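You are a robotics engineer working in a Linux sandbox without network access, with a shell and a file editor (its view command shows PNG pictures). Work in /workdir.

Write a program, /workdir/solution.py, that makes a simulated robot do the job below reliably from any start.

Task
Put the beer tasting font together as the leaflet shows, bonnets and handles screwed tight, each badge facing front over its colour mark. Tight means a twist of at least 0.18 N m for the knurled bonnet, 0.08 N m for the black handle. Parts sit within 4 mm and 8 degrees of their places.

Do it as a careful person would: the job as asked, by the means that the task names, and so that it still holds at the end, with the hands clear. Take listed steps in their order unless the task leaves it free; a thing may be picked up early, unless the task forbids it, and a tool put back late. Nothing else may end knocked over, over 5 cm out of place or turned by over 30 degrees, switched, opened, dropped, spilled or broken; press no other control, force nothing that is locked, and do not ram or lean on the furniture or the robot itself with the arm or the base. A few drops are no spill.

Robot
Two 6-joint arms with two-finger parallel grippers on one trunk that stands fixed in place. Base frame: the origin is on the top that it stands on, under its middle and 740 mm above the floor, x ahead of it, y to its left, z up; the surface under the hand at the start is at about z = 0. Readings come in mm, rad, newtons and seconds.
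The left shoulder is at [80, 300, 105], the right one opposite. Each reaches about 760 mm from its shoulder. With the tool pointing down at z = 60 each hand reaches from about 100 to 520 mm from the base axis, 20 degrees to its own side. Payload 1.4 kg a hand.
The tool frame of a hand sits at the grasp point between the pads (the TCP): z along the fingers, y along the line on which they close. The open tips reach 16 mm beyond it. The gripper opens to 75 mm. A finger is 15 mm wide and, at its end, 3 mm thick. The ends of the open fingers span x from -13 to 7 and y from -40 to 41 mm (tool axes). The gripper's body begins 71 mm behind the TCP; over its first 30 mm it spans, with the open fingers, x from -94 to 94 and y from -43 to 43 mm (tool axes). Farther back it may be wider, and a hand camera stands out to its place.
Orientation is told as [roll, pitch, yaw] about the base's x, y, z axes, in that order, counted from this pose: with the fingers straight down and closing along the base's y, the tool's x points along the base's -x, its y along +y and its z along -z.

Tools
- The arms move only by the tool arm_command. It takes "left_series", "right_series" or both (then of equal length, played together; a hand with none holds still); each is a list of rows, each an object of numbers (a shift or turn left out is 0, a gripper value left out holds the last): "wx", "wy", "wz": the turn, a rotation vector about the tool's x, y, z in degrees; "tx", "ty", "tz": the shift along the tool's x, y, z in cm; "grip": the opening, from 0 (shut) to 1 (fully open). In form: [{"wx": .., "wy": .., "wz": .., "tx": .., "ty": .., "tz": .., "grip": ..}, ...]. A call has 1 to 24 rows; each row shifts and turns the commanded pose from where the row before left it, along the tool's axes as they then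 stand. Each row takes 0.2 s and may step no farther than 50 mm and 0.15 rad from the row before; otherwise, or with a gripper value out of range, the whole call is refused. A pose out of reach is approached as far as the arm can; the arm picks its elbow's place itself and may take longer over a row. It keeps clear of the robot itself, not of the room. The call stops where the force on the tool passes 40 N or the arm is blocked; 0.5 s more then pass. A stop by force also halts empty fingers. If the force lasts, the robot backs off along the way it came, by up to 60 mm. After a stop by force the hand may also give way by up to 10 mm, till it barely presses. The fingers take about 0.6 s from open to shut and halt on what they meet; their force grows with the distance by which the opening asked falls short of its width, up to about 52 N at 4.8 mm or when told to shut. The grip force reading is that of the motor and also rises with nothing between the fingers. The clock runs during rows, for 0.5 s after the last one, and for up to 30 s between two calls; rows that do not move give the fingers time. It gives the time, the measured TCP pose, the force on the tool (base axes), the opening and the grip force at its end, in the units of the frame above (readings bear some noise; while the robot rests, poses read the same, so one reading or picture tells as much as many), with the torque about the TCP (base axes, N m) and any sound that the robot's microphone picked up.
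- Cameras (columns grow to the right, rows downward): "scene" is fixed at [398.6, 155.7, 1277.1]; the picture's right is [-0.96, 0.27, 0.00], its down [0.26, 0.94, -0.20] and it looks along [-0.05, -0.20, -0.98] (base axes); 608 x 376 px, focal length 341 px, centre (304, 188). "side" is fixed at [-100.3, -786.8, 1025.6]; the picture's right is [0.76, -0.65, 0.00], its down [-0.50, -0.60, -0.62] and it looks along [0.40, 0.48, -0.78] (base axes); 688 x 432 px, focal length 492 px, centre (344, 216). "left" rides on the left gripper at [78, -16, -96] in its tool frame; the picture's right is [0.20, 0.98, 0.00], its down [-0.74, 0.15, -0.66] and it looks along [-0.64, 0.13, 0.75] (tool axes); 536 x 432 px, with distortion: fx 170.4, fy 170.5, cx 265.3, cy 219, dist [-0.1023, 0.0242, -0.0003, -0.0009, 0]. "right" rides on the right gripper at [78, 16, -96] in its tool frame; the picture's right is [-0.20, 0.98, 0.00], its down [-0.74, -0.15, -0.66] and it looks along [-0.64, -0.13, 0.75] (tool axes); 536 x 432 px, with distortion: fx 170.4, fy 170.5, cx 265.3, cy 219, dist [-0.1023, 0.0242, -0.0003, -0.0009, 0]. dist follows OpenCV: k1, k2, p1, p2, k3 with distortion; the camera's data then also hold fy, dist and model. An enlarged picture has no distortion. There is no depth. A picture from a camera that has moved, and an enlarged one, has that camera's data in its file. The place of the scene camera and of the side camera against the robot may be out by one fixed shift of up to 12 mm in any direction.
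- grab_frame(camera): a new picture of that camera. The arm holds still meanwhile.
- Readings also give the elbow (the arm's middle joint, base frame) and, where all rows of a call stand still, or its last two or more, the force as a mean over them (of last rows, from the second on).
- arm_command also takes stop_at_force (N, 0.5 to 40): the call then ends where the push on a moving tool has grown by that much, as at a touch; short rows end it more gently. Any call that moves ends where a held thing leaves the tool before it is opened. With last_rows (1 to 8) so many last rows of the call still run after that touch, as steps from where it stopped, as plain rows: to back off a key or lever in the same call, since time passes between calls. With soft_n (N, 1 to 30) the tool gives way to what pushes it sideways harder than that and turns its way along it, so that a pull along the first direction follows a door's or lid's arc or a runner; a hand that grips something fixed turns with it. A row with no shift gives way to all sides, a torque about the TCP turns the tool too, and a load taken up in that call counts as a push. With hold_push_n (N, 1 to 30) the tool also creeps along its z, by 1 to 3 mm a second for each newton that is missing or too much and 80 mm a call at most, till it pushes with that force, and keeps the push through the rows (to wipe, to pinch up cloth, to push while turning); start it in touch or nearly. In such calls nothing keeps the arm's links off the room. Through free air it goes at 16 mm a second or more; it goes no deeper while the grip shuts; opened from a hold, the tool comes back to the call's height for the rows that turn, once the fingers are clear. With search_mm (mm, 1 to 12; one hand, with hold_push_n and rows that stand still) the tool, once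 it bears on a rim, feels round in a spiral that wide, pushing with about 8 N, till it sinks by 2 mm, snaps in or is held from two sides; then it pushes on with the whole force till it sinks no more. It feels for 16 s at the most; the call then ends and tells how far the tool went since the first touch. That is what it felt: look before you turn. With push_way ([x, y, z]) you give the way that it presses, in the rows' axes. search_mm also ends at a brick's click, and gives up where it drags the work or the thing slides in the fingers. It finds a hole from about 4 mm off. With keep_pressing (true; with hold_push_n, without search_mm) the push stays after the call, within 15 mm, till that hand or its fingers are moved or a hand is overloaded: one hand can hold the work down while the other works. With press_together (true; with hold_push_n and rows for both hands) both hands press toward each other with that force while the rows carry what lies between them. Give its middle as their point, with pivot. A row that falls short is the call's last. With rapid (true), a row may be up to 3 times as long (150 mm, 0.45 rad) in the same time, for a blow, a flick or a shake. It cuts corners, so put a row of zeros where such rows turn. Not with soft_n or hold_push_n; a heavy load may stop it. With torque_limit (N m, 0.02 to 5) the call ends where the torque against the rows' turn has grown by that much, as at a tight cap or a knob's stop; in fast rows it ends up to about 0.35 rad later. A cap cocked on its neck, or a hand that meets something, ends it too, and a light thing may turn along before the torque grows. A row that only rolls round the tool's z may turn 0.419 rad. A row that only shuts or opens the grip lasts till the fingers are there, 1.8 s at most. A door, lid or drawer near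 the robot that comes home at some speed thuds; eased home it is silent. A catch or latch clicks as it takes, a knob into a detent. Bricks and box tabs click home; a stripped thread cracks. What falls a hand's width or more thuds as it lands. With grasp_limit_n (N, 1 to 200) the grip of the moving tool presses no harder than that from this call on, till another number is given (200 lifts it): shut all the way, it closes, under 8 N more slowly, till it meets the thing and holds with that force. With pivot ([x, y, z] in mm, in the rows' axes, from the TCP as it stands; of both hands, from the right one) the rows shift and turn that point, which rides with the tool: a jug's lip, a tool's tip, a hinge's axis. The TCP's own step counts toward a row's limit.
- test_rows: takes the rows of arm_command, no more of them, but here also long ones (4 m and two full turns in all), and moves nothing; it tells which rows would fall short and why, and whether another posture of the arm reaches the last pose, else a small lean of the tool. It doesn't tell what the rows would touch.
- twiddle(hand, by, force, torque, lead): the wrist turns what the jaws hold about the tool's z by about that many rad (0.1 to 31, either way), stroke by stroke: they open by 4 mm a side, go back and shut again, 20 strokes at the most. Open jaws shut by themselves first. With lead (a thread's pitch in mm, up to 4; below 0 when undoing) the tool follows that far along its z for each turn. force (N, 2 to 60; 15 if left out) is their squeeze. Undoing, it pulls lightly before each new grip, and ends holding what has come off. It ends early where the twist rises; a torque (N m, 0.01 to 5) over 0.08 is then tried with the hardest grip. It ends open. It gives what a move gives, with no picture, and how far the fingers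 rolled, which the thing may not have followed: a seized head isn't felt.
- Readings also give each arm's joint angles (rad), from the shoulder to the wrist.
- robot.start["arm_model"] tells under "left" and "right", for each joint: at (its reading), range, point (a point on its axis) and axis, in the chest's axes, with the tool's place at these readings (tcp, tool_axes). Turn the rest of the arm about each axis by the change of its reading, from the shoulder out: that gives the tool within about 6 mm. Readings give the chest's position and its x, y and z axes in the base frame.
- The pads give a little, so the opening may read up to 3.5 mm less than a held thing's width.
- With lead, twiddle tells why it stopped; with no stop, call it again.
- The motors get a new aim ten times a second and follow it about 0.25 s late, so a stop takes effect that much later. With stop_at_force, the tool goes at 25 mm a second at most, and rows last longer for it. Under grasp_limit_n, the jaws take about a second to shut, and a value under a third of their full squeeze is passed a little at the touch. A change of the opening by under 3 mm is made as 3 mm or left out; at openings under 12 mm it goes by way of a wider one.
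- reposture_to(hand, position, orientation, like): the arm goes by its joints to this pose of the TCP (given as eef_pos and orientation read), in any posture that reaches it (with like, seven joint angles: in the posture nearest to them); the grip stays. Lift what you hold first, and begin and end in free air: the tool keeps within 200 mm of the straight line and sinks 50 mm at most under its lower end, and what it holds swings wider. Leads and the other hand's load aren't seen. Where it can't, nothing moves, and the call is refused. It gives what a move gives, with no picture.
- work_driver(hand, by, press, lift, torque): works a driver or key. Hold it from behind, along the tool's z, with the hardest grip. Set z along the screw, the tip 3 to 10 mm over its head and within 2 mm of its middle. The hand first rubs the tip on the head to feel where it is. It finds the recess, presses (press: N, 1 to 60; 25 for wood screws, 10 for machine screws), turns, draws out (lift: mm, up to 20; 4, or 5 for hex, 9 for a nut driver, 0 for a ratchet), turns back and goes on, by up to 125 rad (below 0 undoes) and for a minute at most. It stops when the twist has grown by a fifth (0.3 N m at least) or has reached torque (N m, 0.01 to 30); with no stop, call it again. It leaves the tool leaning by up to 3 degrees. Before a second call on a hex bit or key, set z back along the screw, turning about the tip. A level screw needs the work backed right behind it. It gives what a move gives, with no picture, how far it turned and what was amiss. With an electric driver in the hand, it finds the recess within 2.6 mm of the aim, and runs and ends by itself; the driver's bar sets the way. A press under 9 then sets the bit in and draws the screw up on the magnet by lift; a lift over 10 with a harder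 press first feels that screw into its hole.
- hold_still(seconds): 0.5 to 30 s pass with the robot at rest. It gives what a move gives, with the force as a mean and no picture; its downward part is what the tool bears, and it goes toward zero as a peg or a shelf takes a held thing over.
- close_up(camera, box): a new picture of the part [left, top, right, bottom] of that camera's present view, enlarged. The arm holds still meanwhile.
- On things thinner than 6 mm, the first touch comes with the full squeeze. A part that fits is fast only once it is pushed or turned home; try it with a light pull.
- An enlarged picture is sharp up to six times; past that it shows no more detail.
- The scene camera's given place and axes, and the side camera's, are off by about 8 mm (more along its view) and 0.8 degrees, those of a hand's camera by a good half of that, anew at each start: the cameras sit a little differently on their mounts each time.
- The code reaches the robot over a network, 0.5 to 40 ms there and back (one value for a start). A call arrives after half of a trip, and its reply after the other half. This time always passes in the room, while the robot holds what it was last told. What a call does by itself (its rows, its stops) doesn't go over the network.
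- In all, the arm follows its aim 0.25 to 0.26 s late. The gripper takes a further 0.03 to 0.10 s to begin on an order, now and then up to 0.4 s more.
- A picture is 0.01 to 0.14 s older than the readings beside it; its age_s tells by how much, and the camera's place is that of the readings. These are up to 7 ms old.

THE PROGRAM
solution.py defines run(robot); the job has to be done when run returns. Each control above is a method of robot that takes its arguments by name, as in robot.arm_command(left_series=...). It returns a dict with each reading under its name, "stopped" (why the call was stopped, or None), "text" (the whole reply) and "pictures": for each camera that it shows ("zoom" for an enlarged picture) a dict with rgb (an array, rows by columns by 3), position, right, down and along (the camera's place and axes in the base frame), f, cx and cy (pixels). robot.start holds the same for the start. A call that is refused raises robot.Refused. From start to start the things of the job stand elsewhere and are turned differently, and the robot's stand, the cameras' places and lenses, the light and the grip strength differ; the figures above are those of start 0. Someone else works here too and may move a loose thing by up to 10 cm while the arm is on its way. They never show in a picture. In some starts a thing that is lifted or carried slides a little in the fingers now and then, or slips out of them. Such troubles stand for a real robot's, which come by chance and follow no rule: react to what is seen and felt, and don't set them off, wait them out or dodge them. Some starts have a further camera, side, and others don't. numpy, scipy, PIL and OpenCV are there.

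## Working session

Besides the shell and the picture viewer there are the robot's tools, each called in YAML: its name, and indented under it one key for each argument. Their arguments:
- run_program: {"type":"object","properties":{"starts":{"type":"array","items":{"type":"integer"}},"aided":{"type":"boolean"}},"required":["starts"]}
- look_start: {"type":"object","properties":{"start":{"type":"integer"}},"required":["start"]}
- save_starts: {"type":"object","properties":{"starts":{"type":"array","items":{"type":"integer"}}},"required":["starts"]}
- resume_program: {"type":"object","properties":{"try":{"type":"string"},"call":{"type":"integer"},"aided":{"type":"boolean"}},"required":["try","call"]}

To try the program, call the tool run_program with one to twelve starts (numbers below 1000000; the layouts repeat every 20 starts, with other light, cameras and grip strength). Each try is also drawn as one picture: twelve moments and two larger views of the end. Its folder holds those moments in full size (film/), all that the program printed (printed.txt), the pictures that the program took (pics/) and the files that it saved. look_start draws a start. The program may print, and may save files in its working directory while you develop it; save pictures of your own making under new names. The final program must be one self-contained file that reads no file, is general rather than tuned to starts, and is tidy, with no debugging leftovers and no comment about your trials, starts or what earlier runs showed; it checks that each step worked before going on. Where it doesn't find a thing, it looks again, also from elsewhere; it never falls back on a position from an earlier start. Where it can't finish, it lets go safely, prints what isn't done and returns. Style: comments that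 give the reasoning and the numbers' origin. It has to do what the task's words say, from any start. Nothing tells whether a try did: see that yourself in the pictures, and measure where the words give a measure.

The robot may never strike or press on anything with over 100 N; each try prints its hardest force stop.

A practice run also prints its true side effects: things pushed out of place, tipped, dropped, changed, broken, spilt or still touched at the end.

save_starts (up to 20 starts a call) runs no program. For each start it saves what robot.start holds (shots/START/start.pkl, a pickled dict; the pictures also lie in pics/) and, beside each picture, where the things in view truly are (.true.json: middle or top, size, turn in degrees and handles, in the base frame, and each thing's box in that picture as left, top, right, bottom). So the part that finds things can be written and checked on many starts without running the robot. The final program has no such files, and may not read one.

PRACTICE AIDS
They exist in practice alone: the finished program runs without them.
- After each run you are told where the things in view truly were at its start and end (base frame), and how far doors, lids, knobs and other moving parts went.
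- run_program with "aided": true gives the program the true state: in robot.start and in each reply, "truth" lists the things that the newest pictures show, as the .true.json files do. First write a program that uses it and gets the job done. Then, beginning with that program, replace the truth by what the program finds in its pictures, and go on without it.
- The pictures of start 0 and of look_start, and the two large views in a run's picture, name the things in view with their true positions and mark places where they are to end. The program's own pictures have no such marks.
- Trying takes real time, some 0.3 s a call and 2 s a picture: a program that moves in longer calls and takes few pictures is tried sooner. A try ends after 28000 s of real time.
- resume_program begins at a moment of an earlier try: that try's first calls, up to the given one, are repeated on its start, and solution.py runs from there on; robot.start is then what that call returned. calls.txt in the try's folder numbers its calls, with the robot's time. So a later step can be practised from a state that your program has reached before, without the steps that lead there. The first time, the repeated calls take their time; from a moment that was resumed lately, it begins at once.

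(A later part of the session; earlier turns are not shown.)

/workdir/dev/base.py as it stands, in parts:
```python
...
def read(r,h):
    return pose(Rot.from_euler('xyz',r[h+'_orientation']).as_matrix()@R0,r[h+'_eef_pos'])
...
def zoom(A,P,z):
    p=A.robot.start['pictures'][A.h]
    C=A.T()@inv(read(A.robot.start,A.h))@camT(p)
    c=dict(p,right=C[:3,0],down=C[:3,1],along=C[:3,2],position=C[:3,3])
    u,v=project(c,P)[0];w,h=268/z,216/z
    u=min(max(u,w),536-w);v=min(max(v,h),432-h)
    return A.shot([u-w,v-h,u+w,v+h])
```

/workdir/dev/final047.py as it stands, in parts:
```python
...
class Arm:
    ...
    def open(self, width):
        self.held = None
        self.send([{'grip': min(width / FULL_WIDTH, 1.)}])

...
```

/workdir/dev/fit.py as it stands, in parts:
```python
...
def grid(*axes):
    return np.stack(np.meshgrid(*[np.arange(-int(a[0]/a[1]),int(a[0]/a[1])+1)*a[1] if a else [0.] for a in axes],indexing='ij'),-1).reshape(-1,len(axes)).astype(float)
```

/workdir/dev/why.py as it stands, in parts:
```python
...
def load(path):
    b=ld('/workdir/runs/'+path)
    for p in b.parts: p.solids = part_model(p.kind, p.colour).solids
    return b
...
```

View /tmp/a.png

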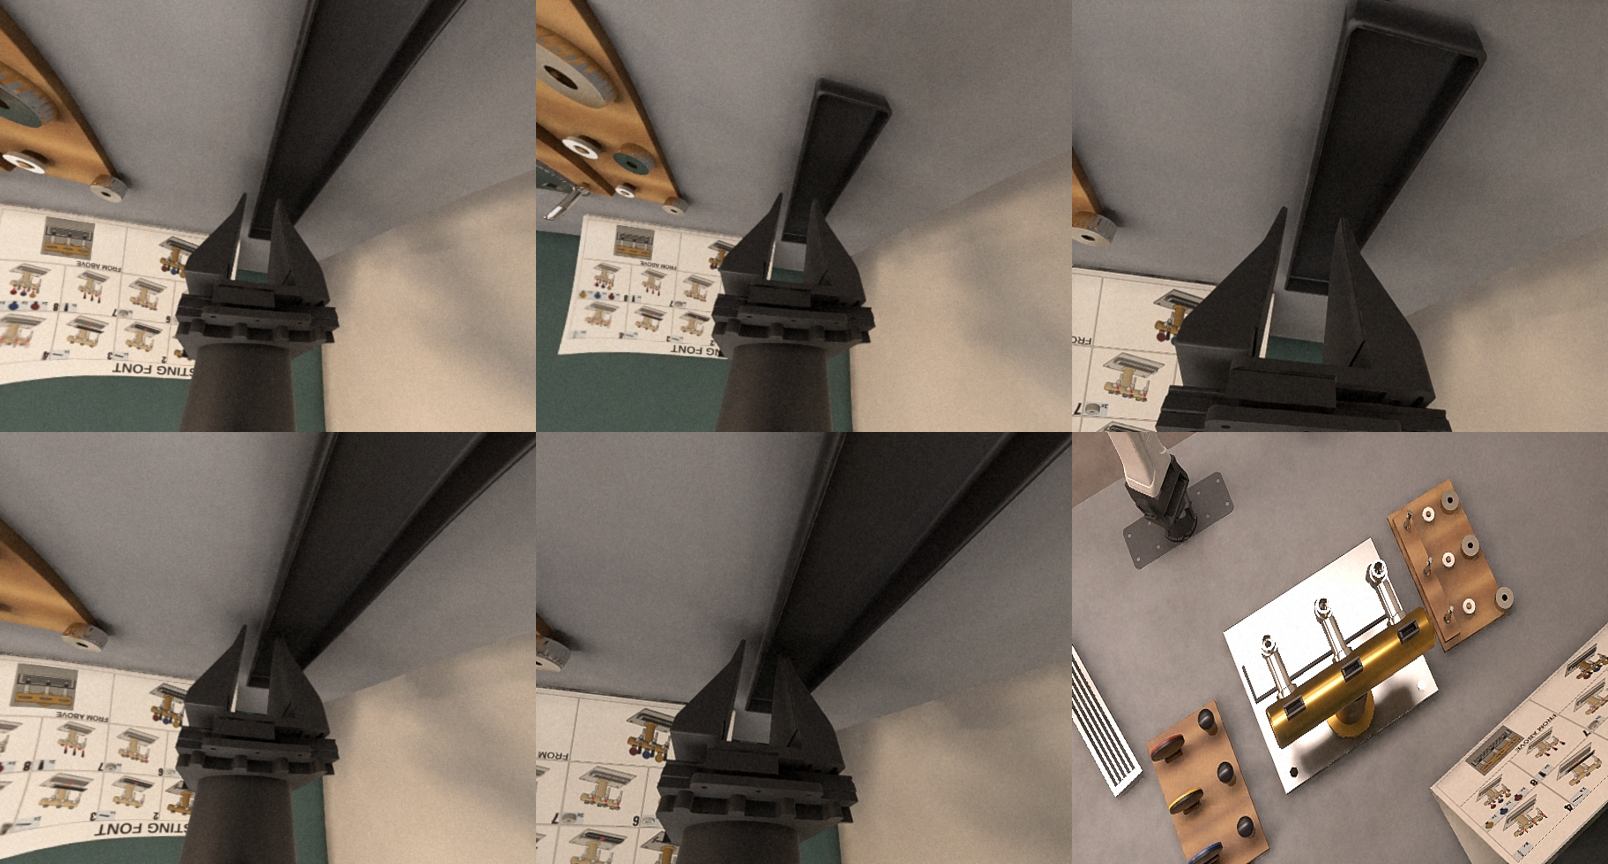

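```bash
cd /workdir; python - <<'EOF'
import pickle,numpy as np,glob,re
L=pickle.load(open('/workdir/runs/048_start118/calls.pkl','rb'))
for n,k,kw,r in L:
    if k=='arm_command' and 'right_series' in kw and (n<20 or 76<=n<=125):
        s=kw['right_series'];print(n,len(s),r['right_eef_pos'],r['right_joint angles'],(r['stopped'] or '')[:100],re.findall(r'.*out of reach.*',r['text']))
print()
for d in ['036_start17','036_start5','037_start8','038_start5','040_start52','041_start78','041_start79','045_start91','045_start95','045_start97']:
    ns={int(m) for m in re.findall(r'\[(\d+)\] TROUBLE.*slipped',open(f'runs/{d}/log.txt').read())}
    for n,k,kw,r in pickle.load(open(f'runs/{d}/calls.pkl','rb')):
        if n in ns: h='left' if 'left_series' in kw else 'right';print(d,n,r[h+'_gripper_width'],r[h+'_eef_pos'],(r['stopped'] or '')[:130])
import collections
c=collections.Counter()
for d in glob.glob('runs/04[0158]_*'):
    try: L=pickle.load(open(d+'/calls.pkl','rb'))
    except: continue
    for n,k,kw,r in L:
        for m in re.findall(r'.*out of reach.*',r.get('text') or ''): c[d[5:],re.sub(r'[\d.]+','',m.split('(')[-1])[:70]]+=1
for k,v in sorted(c.items()): print(k,v)
EOF
cat > solution.py <<'EOF'
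def run(robot):
    print(robot.start['text'][:420], robot.start['stopped'])
    for _ in range(2):
        r = robot.hold_still(seconds=.5); print(r['left_gripper_width'], r['left_grip_force'], r['left_eef_pos'])
    robot.grab_frame(camera='left')
    r = robot.arm_command(left_series=[{'tz': -2}, {'tz': -2}]); print(r['left_gripper_width'], r['left_grip_force'], r['left_eef_pos'], r['stopped'])
    robot.grab_frame(camera='left')
    raise SystemError('probe only')
EOF
```

```text
3 24 [-73.8, -449.1, 266.0] [-2.323, -0.398, 0.0, 1.58, 1.452, 1.538, -0.031]  []
4 4 [-122.6, -456.9, 171.5] [-2.438, 0.047, 0.0, 1.592, 1.489, 1.559, -0.003]  []
80 18 [41.4, -467.3, 272.9] [-1.663, -0.483, 0.0, 1.581, 1.531, 1.623, 0.131]  []
81 9 [21.6, -457.4, 272.1] [-1.792, -0.508, 0.0, 1.593, 1.536, 1.621, 0.129]  ['right hand out of reach, approached as far as the arm can: row 2 (row 2: joint 4 at its end (1 is at the shoulder); short by 22.0 mm and 0.14 rad)']
87 2 [40.8, -466.3, 276.5] [-1.677, -0.492, 0.0, 1.573, 1.531, 1.611, 0.119]  []
88 9 [-41.4, -431.2, 265.4] [-2.255, -0.48, 0.0, 1.606, 1.534, 1.566, 0.08]  ['right hand out of reach, approached as far as the arm can: row 5 (row 5: joint 4 at its end (1 is at the shoulder); short by 10.0 mm and 0.07 rad)']
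96 24 [314.1, -397.3, 138.7] [-0.389, -0.246, 0.0, 2.005, 0.935, 1.531, -0.009]  []
97 3 [335.9, -335.5, 120.9] [-0.154, -0.216, 0.0, 2.051, 0.866, 1.524, -0.023]  []
100 7 [345.4, -336.4, 117.2] [-0.136, 0.14, 0.0, 1.696, 1.211, 1.552, -0.01]  []
104 20 [40.9, -468.7, 275.1] [-1.672, -0.483, 0.0, 1.576, 1.525, 1.613, 0.124]  []
105 9 [-43.3, -431.2, 265.0] [-2.257, -0.475, 0.0, 1.606, 1.532, 1.573, 0.082]  ['right hand out of reach, approached as far as the arm can: row 5 (row 5: joint 4 at its end (1 is at the shoulder); short by 10.0 mm and 0.07 rad)']

036_start17 335 0.0 [264.1, -86.8, 325.5] stopped in row 14 (right hand): the held thing left the tool; the commanded pose is now the measured one
036_start5 209 0.0 [354.9, -644.2, 54.7] stopped in row 4 (right hand): the held thing left the tool; the commanded pose is now the measured one
036_start5 229 46.6 [355.8, -643.5, 50.3] 
037_start8 301 0.0 [391.2, -521.6, 43.4] stopped in row 4 (right hand): the held thing left the tool; the commanded pose is now the measured one
038_start5 459 0.0 [390.1, 68.7, 167.3] stopped in row 6 (right hand): the held thing left the tool; the commanded pose is now the measured one
040_start52 577 7.9 [354.4, 140.1, 105.3] stopped in row 2 (right hand): the held thing left the tool; the commanded pose is now the measured one
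041_start78 1147 0.0 [339.9, -317.4, 81.2] stopped in row 2 (right hand): the held thing left the tool; the commanded pose is now the measured one
041_start79 1139 10.6 [175.4, -35.3, 45.3] stopped in row 4 (left hand): the held thing left the tool; the commanded pose is now the measured one
045_start91 193 0.0 [338.4, -430.5, 119.7] stopped in row 4 (right hand): the held thing left the tool; the commanded pose is now the measured one
045_start95 1146 0.0 [355.1, -180.4, 67.4] stopped in row 3 (right hand): the held thing left the tool; the commanded pose is now the measured one
045_start97 1077 0.4 [336.1, -318.8, 108.5] stopped in row 3 (right hand): the held thing left the tool; the commanded pose is now the measured one
('040_start46', ' is at the shoulder); short by  mm and  rad)') 6
('040_start46', "row : the arm would meet the robot's body; short by  mm and  rad)") 10
('040_start55', ' is at the shoulder); short by  mm and  rad)') 10
('041_start71', ' is at the shoulder); short by  mm and  rad)') 19
('041_start75', ' is at the shoulder); short by  mm and  rad)') 2
('041_start76', ' is at the shoulder); short by  mm and  rad)') 2
('041_start78', ' is at the shoulder); short by  mm and  rad)') 9
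('045_start84', ' is at the shoulder); short by  mm and  rad)') 3
('045_start86', ' is at the shoulder); short by  mm and  rad)') 6
('045_start91', ' is at the shoulder); short by  mm and  rad)') 7
('045_start92', ' is at the shoulder); short by  mm and  rad)') 1
('045_start95', ' is at the shoulder); short by  mm and  rad)') 1
('048_start118', ' is at the shoulder); short by  mm and  rad)') 9
('048_start118', 'row : the arm would meet the other arm; short by  mm and  rad)') 19
```

resume_program:
  try: "047_start109"
  call: 109

```text
start 109: the program crashed; ended at 177 s after 5 calls; force stops 0; side effects: wj drip is still touched; picture: runs/049_start109/film.png
truly, at the start (base frame, mm): ball pin middle [274.0, 59.0, 43.0], turned -91.0 degrees; nylon washer middle [275.0, 104.0, 21.0], turned -91.0 degrees; yellow beer badge middle [437.0, -447.0, 48.0], turned -91.0 degrees; ball pin middle [349.0, 57.0, 43.0], turned -91.0 degrees; nylon washer middle [350.0, 102.0, 21.0], turned -91.0 degrees; blue beer badge middle [512.0, -448.0, 48.0], turned -91.0 degrees; ball pin middle [424.0, 56.0, 43.0], turned -91.0 degrees; nylon washer middle [425.0, 101.0, 21.0], turned -91.0 degrees; red beer badge middle [362.0, -446.0, 48.0], turned -91.0 degrees; narrow drip tray middle [359.0, 349.0, 11.0], turned 8.0 degrees; drip grid middle [232.0, -554.0, 7.0], turned -169.0 degrees; knurled bonnet middle [276.0, 148.0, 18.0], turned -91.0 degrees; black handle middle [363.0, -373.0, 48.0], turned -91.0 degrees; knurled bonnet middle [351.0, 146.0, 18.0], turned -91.0 degrees; black handle middle [438.0, -374.0, 48.0], turned -91.0 degrees; knurled bonnet middle [444.0, 161.0, 18.0], turned 19.0 degrees
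truly, at the end (base frame, mm): ball pin middle [274.0, 59.0, 43.0], turned -91.0 degrees; nylon washer middle [275.0, 104.0, 21.0], turned -91.0 degrees; yellow beer badge middle [437.0, -447.0, 48.0], turned -91.0 degrees; ball pin middle [349.0, 57.0, 43.0], turned -91.0 degrees; nylon washer middle [350.0, 102.0, 21.0], turned -91.0 degrees; blue beer badge middle [512.0, -448.0, 48.0], turned -91.0 degrees; ball pin middle [424.0, 56.0, 43.0], turned -91.0 degrees; nylon washer middle [425.0, 101.0, 21.0], turned -91.0 degrees; red beer badge middle [362.0, -446.0, 48.0], turned -91.0 degrees; narrow drip tray middle [340.0, 349.0, 68.0], turned 8.0 degrees; drip grid middle [232.0, -554.0, 7.0], turned -169.0 degrees; knurled bonnet middle [276.0, 148.0, 18.0], turned -91.0 degrees; black handle middle [363.0, -373.0, 48.0], turned -91.0 degrees; knurled bonnet middle [351.0, 146.0, 18.0], turned -91.0 degrees; black handle middle [438.0, -374.0, 48.0], turned -91.0 degrees; knurled bonnet middle [444.0, 161.0, 18.0], turned 19.0 degrees
clock: 174.2
left_eef_pos: [370.2, 326.1, 41.8]
left_orientation: [0.002, -0.337, 0.097]
left_force: [-0.2, -0.1, -3.0]
left_wrist_torque: [-0.03, -0.05, 0.02]
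left_gripper_width: 5.5
left_grip_force: 1.4
left_joint angles: [-0.082, 0.061, 0.0, 2.094, 0.649, 1.576, 0.014]
left_elbow: [96.1, 302.9, 369.0]
right_eef_pos: [-104.2, -453.6, 170.8]
right_orientation: [-0.004, 0.009, -2.445]
right_force: [1.4, -0.7, -0.2]
r None
2.5 50.6 [370.2, 326.2, 41.8]
2.5 50.1 [370.2, 326.2, 41.8]
2.5 50.2 [355.5, 324.7, 80.2] None
Traceback (most recent call last):
  File "solution.py", line 8, in run
    raise SystemError('probe only')
SystemError: probe only
```

```bash
cd /workdir; grep -E 'riding|truth drip|poke|confirm drip|confirm grid' runs/048_start109/log.txt | sed -E 's/ +/ /g' | cut -c1-150 | tail -42; ls runs/047_start105/pics | grep png | tail -62 | tr '\n' ' '; python - <<'EOF'
from PIL import Image,ImageDraw
import glob,os
d='/workdir/runs/047_start105/pics/'
fs=sorted(f for f in glob.glob(d+'*right.png') if int(os.path.basename(f)[:3])>160)[:12]
W=Image.new('RGB',(1608,972))
for k,f in enumerate(fs):
    i=Image.open(f).resize((402,324));ImageDraw.Draw(i).text((2,2),os.path.basename(f),fill=(255,255,0));W.paste(i,(402*(k%4),324*(k//4)))
W.save('/tmp/a.png')
EOF
```

```text
[138] riding None [0.42 0.35 0.23] [-0.27 0.67 -0.09 0. 0. -0. ]
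[142] poke right 0.0 0.8203047484373349
[154] riding None [0.62 0.24 0.23] [-0.09 -1.65 0.03 0. -0. -0. ]
[202] confirm grid [-0.19 0.44 0.15 1.16 -0.17 -0.18]
[202] poke right 0.0 0.8726646259971648
[213] riding 0 [0.63 0.65 0.38 0.41 0.32 0.33] [ 0. -3.37 2.81 -0.12 -0. -0. ]
[214] poke right 0.0 0.8726646259971648
[230] confirm grid [-1.12 4.27 -0.09 1.22 -0.3 -0.59]
[230] poke right 0.0 0.8726646259971648
[241] riding 0 [0.63 0.65 0.36 0.42 0.31 0.32] [ 0. -3.24 2.66 -0.11 0. 0. ]
[242] poke right 0.0 0.8726646259971648
[259] confirm grid [-2.03 3.72 -0.26 1.24 -0.31 -0.67]
[259] poke right 0.0 0.8726646259971648
[271] riding 0 [0.64 0.64 0.34 0.41 0.3 0.32] [ 0. -3.42 2.78 -0.11 0. 0. ]
[272] poke right 0.0 0.8726646259971648
[288] confirm grid [-2.56 6.74 -0.28 0.58 -0.26 -1.05]
[288] poke right 0.0 0.8726646259971648
[299] riding 0 [0.64 0.64 0.37 0.41 0.32 0.32] [ 0. -3.34 2.7 -0.11 0. 0. ]
[300] poke right 0.0 0.8726646259971648
[316] confirm grid [-3.13 4.05 -0.2 1.37 -0.25 -0.42]
[316] poke right 0.0 0.8726646259971648
[328] riding 0 [0.63 0.65 0.34 0.4 0.32 0.32] [ 0. -3.3 2.74 -0.11 0. 0. ]
[329] poke right 0.0 0.8726646259971648
[346] confirm grid [-2.98 3.3 -0.13 1.38 -0.21 -0.32]
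[346] poke right 0.0 0.8726646259971648
[357] riding None [0.65 0.64 0.35 0.39 0.31 0.33] [ 0. -0.21 0.14 -0. 0. 0. ]
102_zoom.png 103_zoom.png 111_left.png 112_zoom.png 114_left.png 115_zoom.png 117_left.png 118_zoom.png 122_left.png 123_zoom.png 130_left.png 131_zoom.png 135_left.png 136_zoom.png 144_left.png 145_zoom.png 164_right.png 165_zoom.png 167_right.png 168_zoom.png 176_right.png 177_zoom.png 180_right.png 181_zoom.png 184_right.png 185_zoom.png 187_right.png 188_zoom.png 192_right.png 193_zoom.png 200_right.png 201_zoom.png 205_right.png 206_zoom.png 213_right.png 214_zoom.png 225_right.png 226_zoom.png 228_right.png 229_zoom.png 232_right.png 233_zoom.png 235_right.png 236_zoom.png 240_scene.png 241_zoom.png 242_zoom.png 243_zoom.png 244_side.png 245_zoom.png 246_zoom.png 247_zoom.png 251_right.png 252_zoom.png 257_scene.png 258_zoom.png 259_zoom.png 260_zoom.png 261_side.png 262_zoom.png 263_zoom.png 264_zoom.png 
```

View /tmp/a.png

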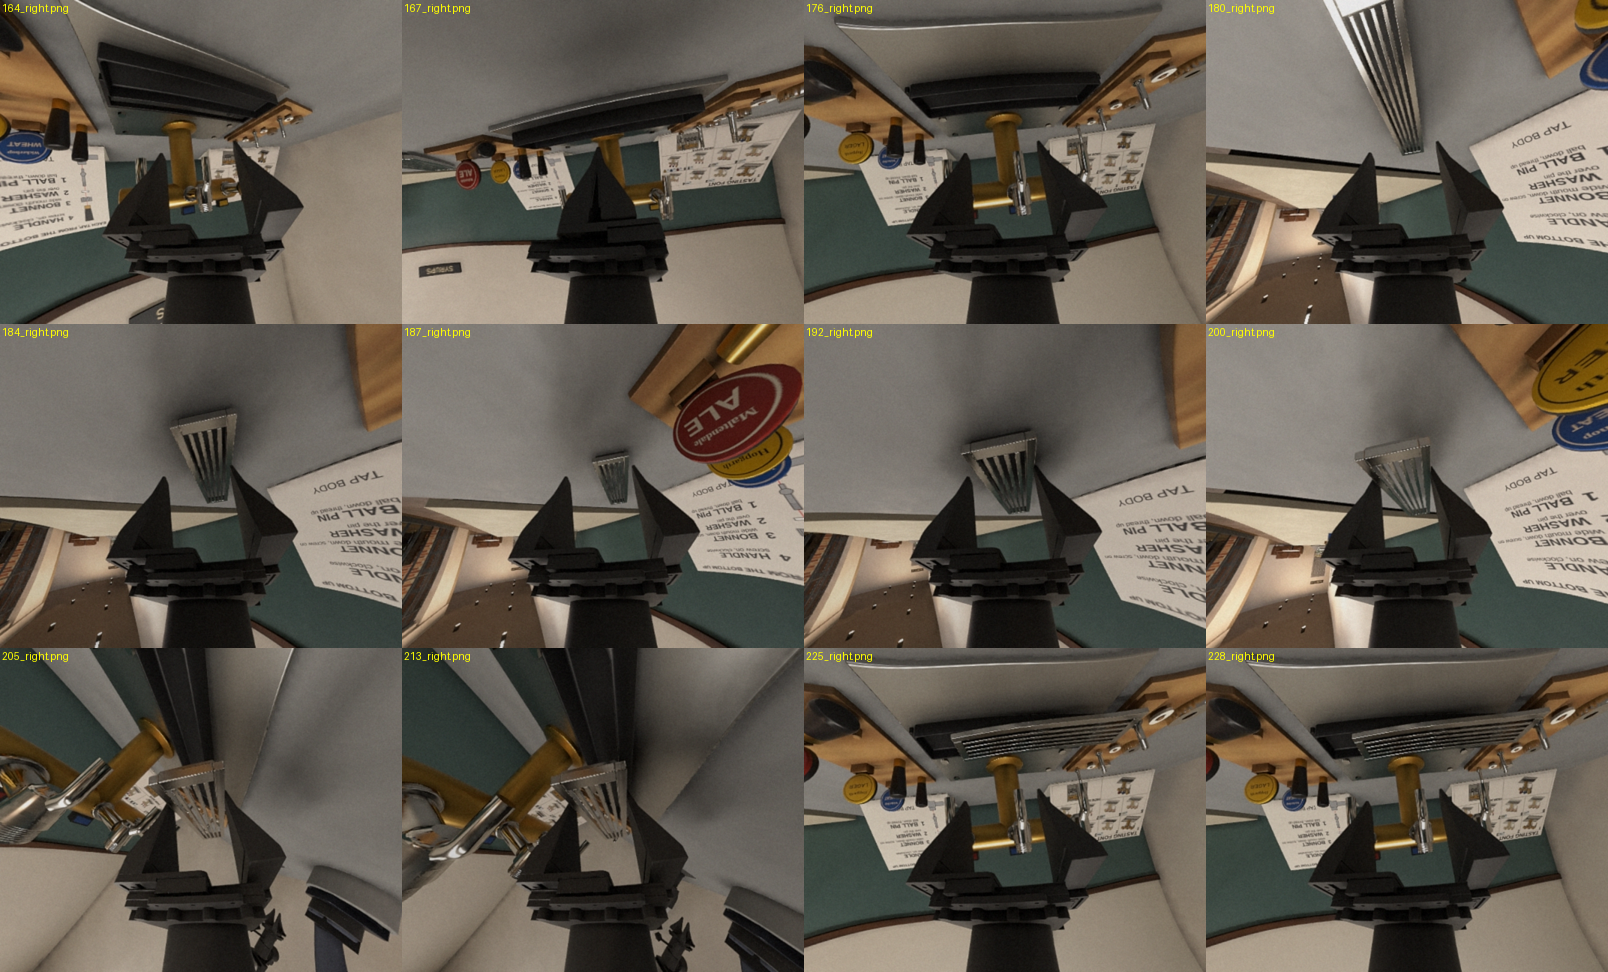

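```bash
cd /workdir; grep -E ' (drip )?grid|slid' runs/048_start105/log.txt | sed -E 's/ +/ /g' | cut -c1-170 | head -20; grep -H 'slid ' runs/04[0158]*/log.txt | cut -c1-90; python - <<'EOF'
from PIL import Image,ImageDraw
import glob,os
fs=['047_start105/pics/'+f for f in('010_zoom','181_zoom','185_zoom','188_zoom')]
a=sorted(glob.glob('/workdir/runs/047_start117/pics/*zoom.png'));print([os.path.basename(f)[:3] for f in a][-70:])
fs=['/workdir/runs/'+f+'.png' for f in fs]+sorted(glob.glob('/workdir/runs/048_start105/fits/*grid.jpg'))[1:3]+[a[-2],a[-1]]
W=Image.new('RGB',(1608,972))
x=y=0
for k,f in enumerate(fs):
    i=Image.open(f);i=i.resize((int(i.width*324/i.height),324));ImageDraw.Draw(i).text((2,2),f[14:],fill=(255,255,0))
    if x+i.width>1700: x=0;y+=324
    W.paste(i,(x,y));x+=i.width
W.save('/tmp/a.png')
EOF
```

```text
[12] fit 8 scene grid 0.88 270 x [-2.59 2.62 -0.62] [-0. 0. 1.7] sd [0.65 0.54 0.55]
[154] carry grid right final 0.91 [-39.3 0. 23.9 0. 2.7 0. ] 0.12666666666666668
[158] fit 48 right grid 0.81 287 x [-0.46 -2.85 -0.09] [0.07 0.25 0.4 ] sd [5.8 0.26 0.81]
[161] fit 49 right grid 0.76 333 x [-0.09 -2.11 0.12] [ 0.4 -0.28 -0.29] sd [5.99 0.25 0.54]
[164] fit 50 right grid 0.70 271 x [-1.06 1.87 0.57] [ 0.16 -0. 0.1 ] sd [1.33 0.28 0.65]
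[169] fit 51 right grid 0.74 352 x [ 0.38 0.01 -0.21] [ 0.66 -0.2 0.07] sd [3.19 0.2 0.44]
[177] fit 52 right grid 0.51 225 x [ 0.03 -0.22 0.09] [ 0.05 -0.1 -0.08] sd [2.13 0.16 0.37]
[181] fit 54 right grid 0.77 365 x [-1.56 -0.24 0.03] [ 0.02 -0.2 0. ] sd [1.89 0.16 0.29]
[188] fit 56 right grid 0.75 343 x [-0.04 -0.03 0.11] [ 0.18 -0.1 0.01] sd [2.43 0.18 0.35]
[201] fit 58 right grid 0.81 279 x [1.21 0.69 0.28] [0.2 0.04 0.16] sd [0.96 0.89 0.66]
[202] confirm grid [1.2 0.68 0.26 0.2 0.04 0.16]
[213] fit 61 right grid 0.65 868 x [ 0. -0.76 0.17] [0.07 0. 0.08] sd [1.5 1.08 0.25]
runs/040_start41/log.txt:[262] slid parts board 3 0.52
runs/040_start41/log.txt:[431] slid parts board 6 0.54
runs/040_start41/log.txt:[840] slid handle board -2 0.52
runs/040_start44/log.txt:[549] slid parts board -1 0.36
runs/040_start44/log.txt:[841] slid parts board 1 0.53
runs/040_start44/log.txt:[995] slid handle board 4 0.51
runs/040_start44/log.txt:[1284] slid handle board -1 0.49
runs/040_start46/log.txt:[767] slid parts board 3 0.41
runs/040_start52/log.txt:[266] slid parts board 2 0.55
runs/040_start52/log.txt:[338] slid parts board -2 0.47
runs/040_start52/log.txt:[1140] slid handle board 3 0.58
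runs/040_start52/log.txt:[1174] slid handle board 1 0.59
runs/040_start55/log.txt:[401] slid parts board -2 0.55
runs/040_start55/log.txt:[1330] slid parts board 5 0.56
runs/040_start55/log.txt:[1337] slid parts board 1 0.51
runs/040_start57/log.txt:[286] slid parts board 4 0.6
runs/041_start62/log.txt:[1134] slid handle board -1 0.44
runs/041_start63/log.txt:[462] slid tray 35 0.51
runs/041_start65/log.txt:[402] slid parts board 3 0.57
runs/041_start65/log.txt:[445] slid parts board 2 0.19
runs/041_start65/log.txt:[1134] slid handle board 0 0.49
runs/041_start65/log.txt:[1174] slid handle board -3 0.59
runs/041_start65/log.txt:[1219] slid handle board 0 0.5
runs/041_start68/log.txt:[566] slid parts board -3 0.31
runs/041_start69/log.txt:[346] slid parts board 5 0.55
runs/041_start69/log.txt:[465] slid parts board -4 0.66
runs/041_start69/log.txt:[1265] slid handle board 0 0.53
runs/041_start70/log.txt:[476] slid parts board -2 0.58
runs/041_start70/log.txt:[885] slid handle board 4 0.43
runs/041_start71/log.txt:[194] slid grid 60 0.66
runs/041_start71/log.txt:[1190] slid parts board -2 0.51
runs/041_start75/log.txt:[448] slid parts board 3 0.56
runs/041_start76/log.txt:[514] slid parts board -76 0.51
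runs/041_start76/log.txt:[623] slid parts board 76 0.36
runs/041_start76/log.txt:[770] slid parts board 1 0.42
runs/041_start76/log.txt:[919] slid handle board -2 0.57
runs/041_start78/log.txt:[1132] slid handle board 0 0.54
runs/041_start79/log.txt:[1616] slid handle board 3 0.49
runs/041_start79/log.txt:[1743] slid handle board -5 0.55
runs/045_start80/log.txt:[313] slid parts board -2 0.59
runs/045_start80/log.txt:[353] slid parts board 6 0.48
runs/045_start80/log.txt:[634] slid parts board -76 0.35
runs/045_start80/log.txt:[729] slid parts board 76 0.56
runs/045_start80/log.txt:[777] slid parts board 1 0.41
runs/045_start80/log.txt:[1231] slid handle board 3 0.48
runs/045_start80/log.txt:[1268] slid handle board 4 0.42
runs/045_start81/log.txt:[853] slid handle board -3 0.32
runs/045_start81/log.txt:[1117] slid handle board -75 0.43
runs/045_start81/log.txt:[1137] slid handle board 75 0.47
runs/045_start84/log.txt:[449] slid parts board 2 0.47
runs/045_start84/log.txt:[575] slid parts board -5 0.54
runs/045_start84/log.txt:[579] slid parts board 2 0.47
runs/045_start84/log.txt:[692] slid parts board 3 0.36
runs/045_start84/log.txt:[834] slid parts board -3 0.54
runs/045_start84/log.txt:[856] slid parts board 2 0.51
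runs/045_start84/log.txt:[1142] slid handle board -2 0.53
runs/045_start84/log.txt:[1580] slid handle board 2 0.46
runs/045_start86/log.txt:[409] slid parts board -28 0.51
runs/045_start86/log.txt:[417] slid parts board 27 0.58
runs/045_start86/log.txt:[437] slid parts board -36 0.57
runs/045_start86/log.txt:[477] slid parts board 36 0.57
runs/045_start86/log.txt:[1368] slid handle board 3 0.4
runs/045_start87/log.txt:[1117] slid handle board 3 0.29
runs/045_start91/log.txt:[553] slid parts board -1 0.4
runs/045_start92/log.txt:[590] slid parts board -4 0.59
runs/045_start93/log.txt:[284] slid parts board 3 0.57
runs/045_start93/log.txt:[865] slid handle board 4 0.29
runs/045_start94/log.txt:[682] slid parts board -37 0.41
runs/045_start94/log.txt:[698] slid parts board 36 0.56
runs/045_start94/log.txt:[826] slid parts board -3 0.23
runs/045_start97/log.txt:[331] slid parts board 4 0.59
runs/045_start97/log.txt:[644] slid parts board 2 0.36
runs/045_start97/log.txt:[1288] slid handle board 3 0.42
runs/045_start99/log.txt:[494] slid parts board -2 0.53
runs/045_start99/log.txt:[884] slid parts board -1 0.53
runs/045_start99/log.txt:[1737] slid handle board -74 0.45
['094', '095', '104', '107', '108', '117', '120', '121', '124', '128', '129', '138', '141', '144', '148', '154', '158', '165', '174', '178', '181', '184', '189', '199', '203', '212', '231', '234', '244', '249', '252', '255', '259', '265', '270', '278', '291', '301', '310', '319', '329', '339', '348', '358', '367', '376', '379', '389', '398', '407', '417', '426', '435', '445', '453', '462', '471', '479', '488', '498', '507', '515', '525', '534', '543', '552', '561', '570', '579', '589']
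```

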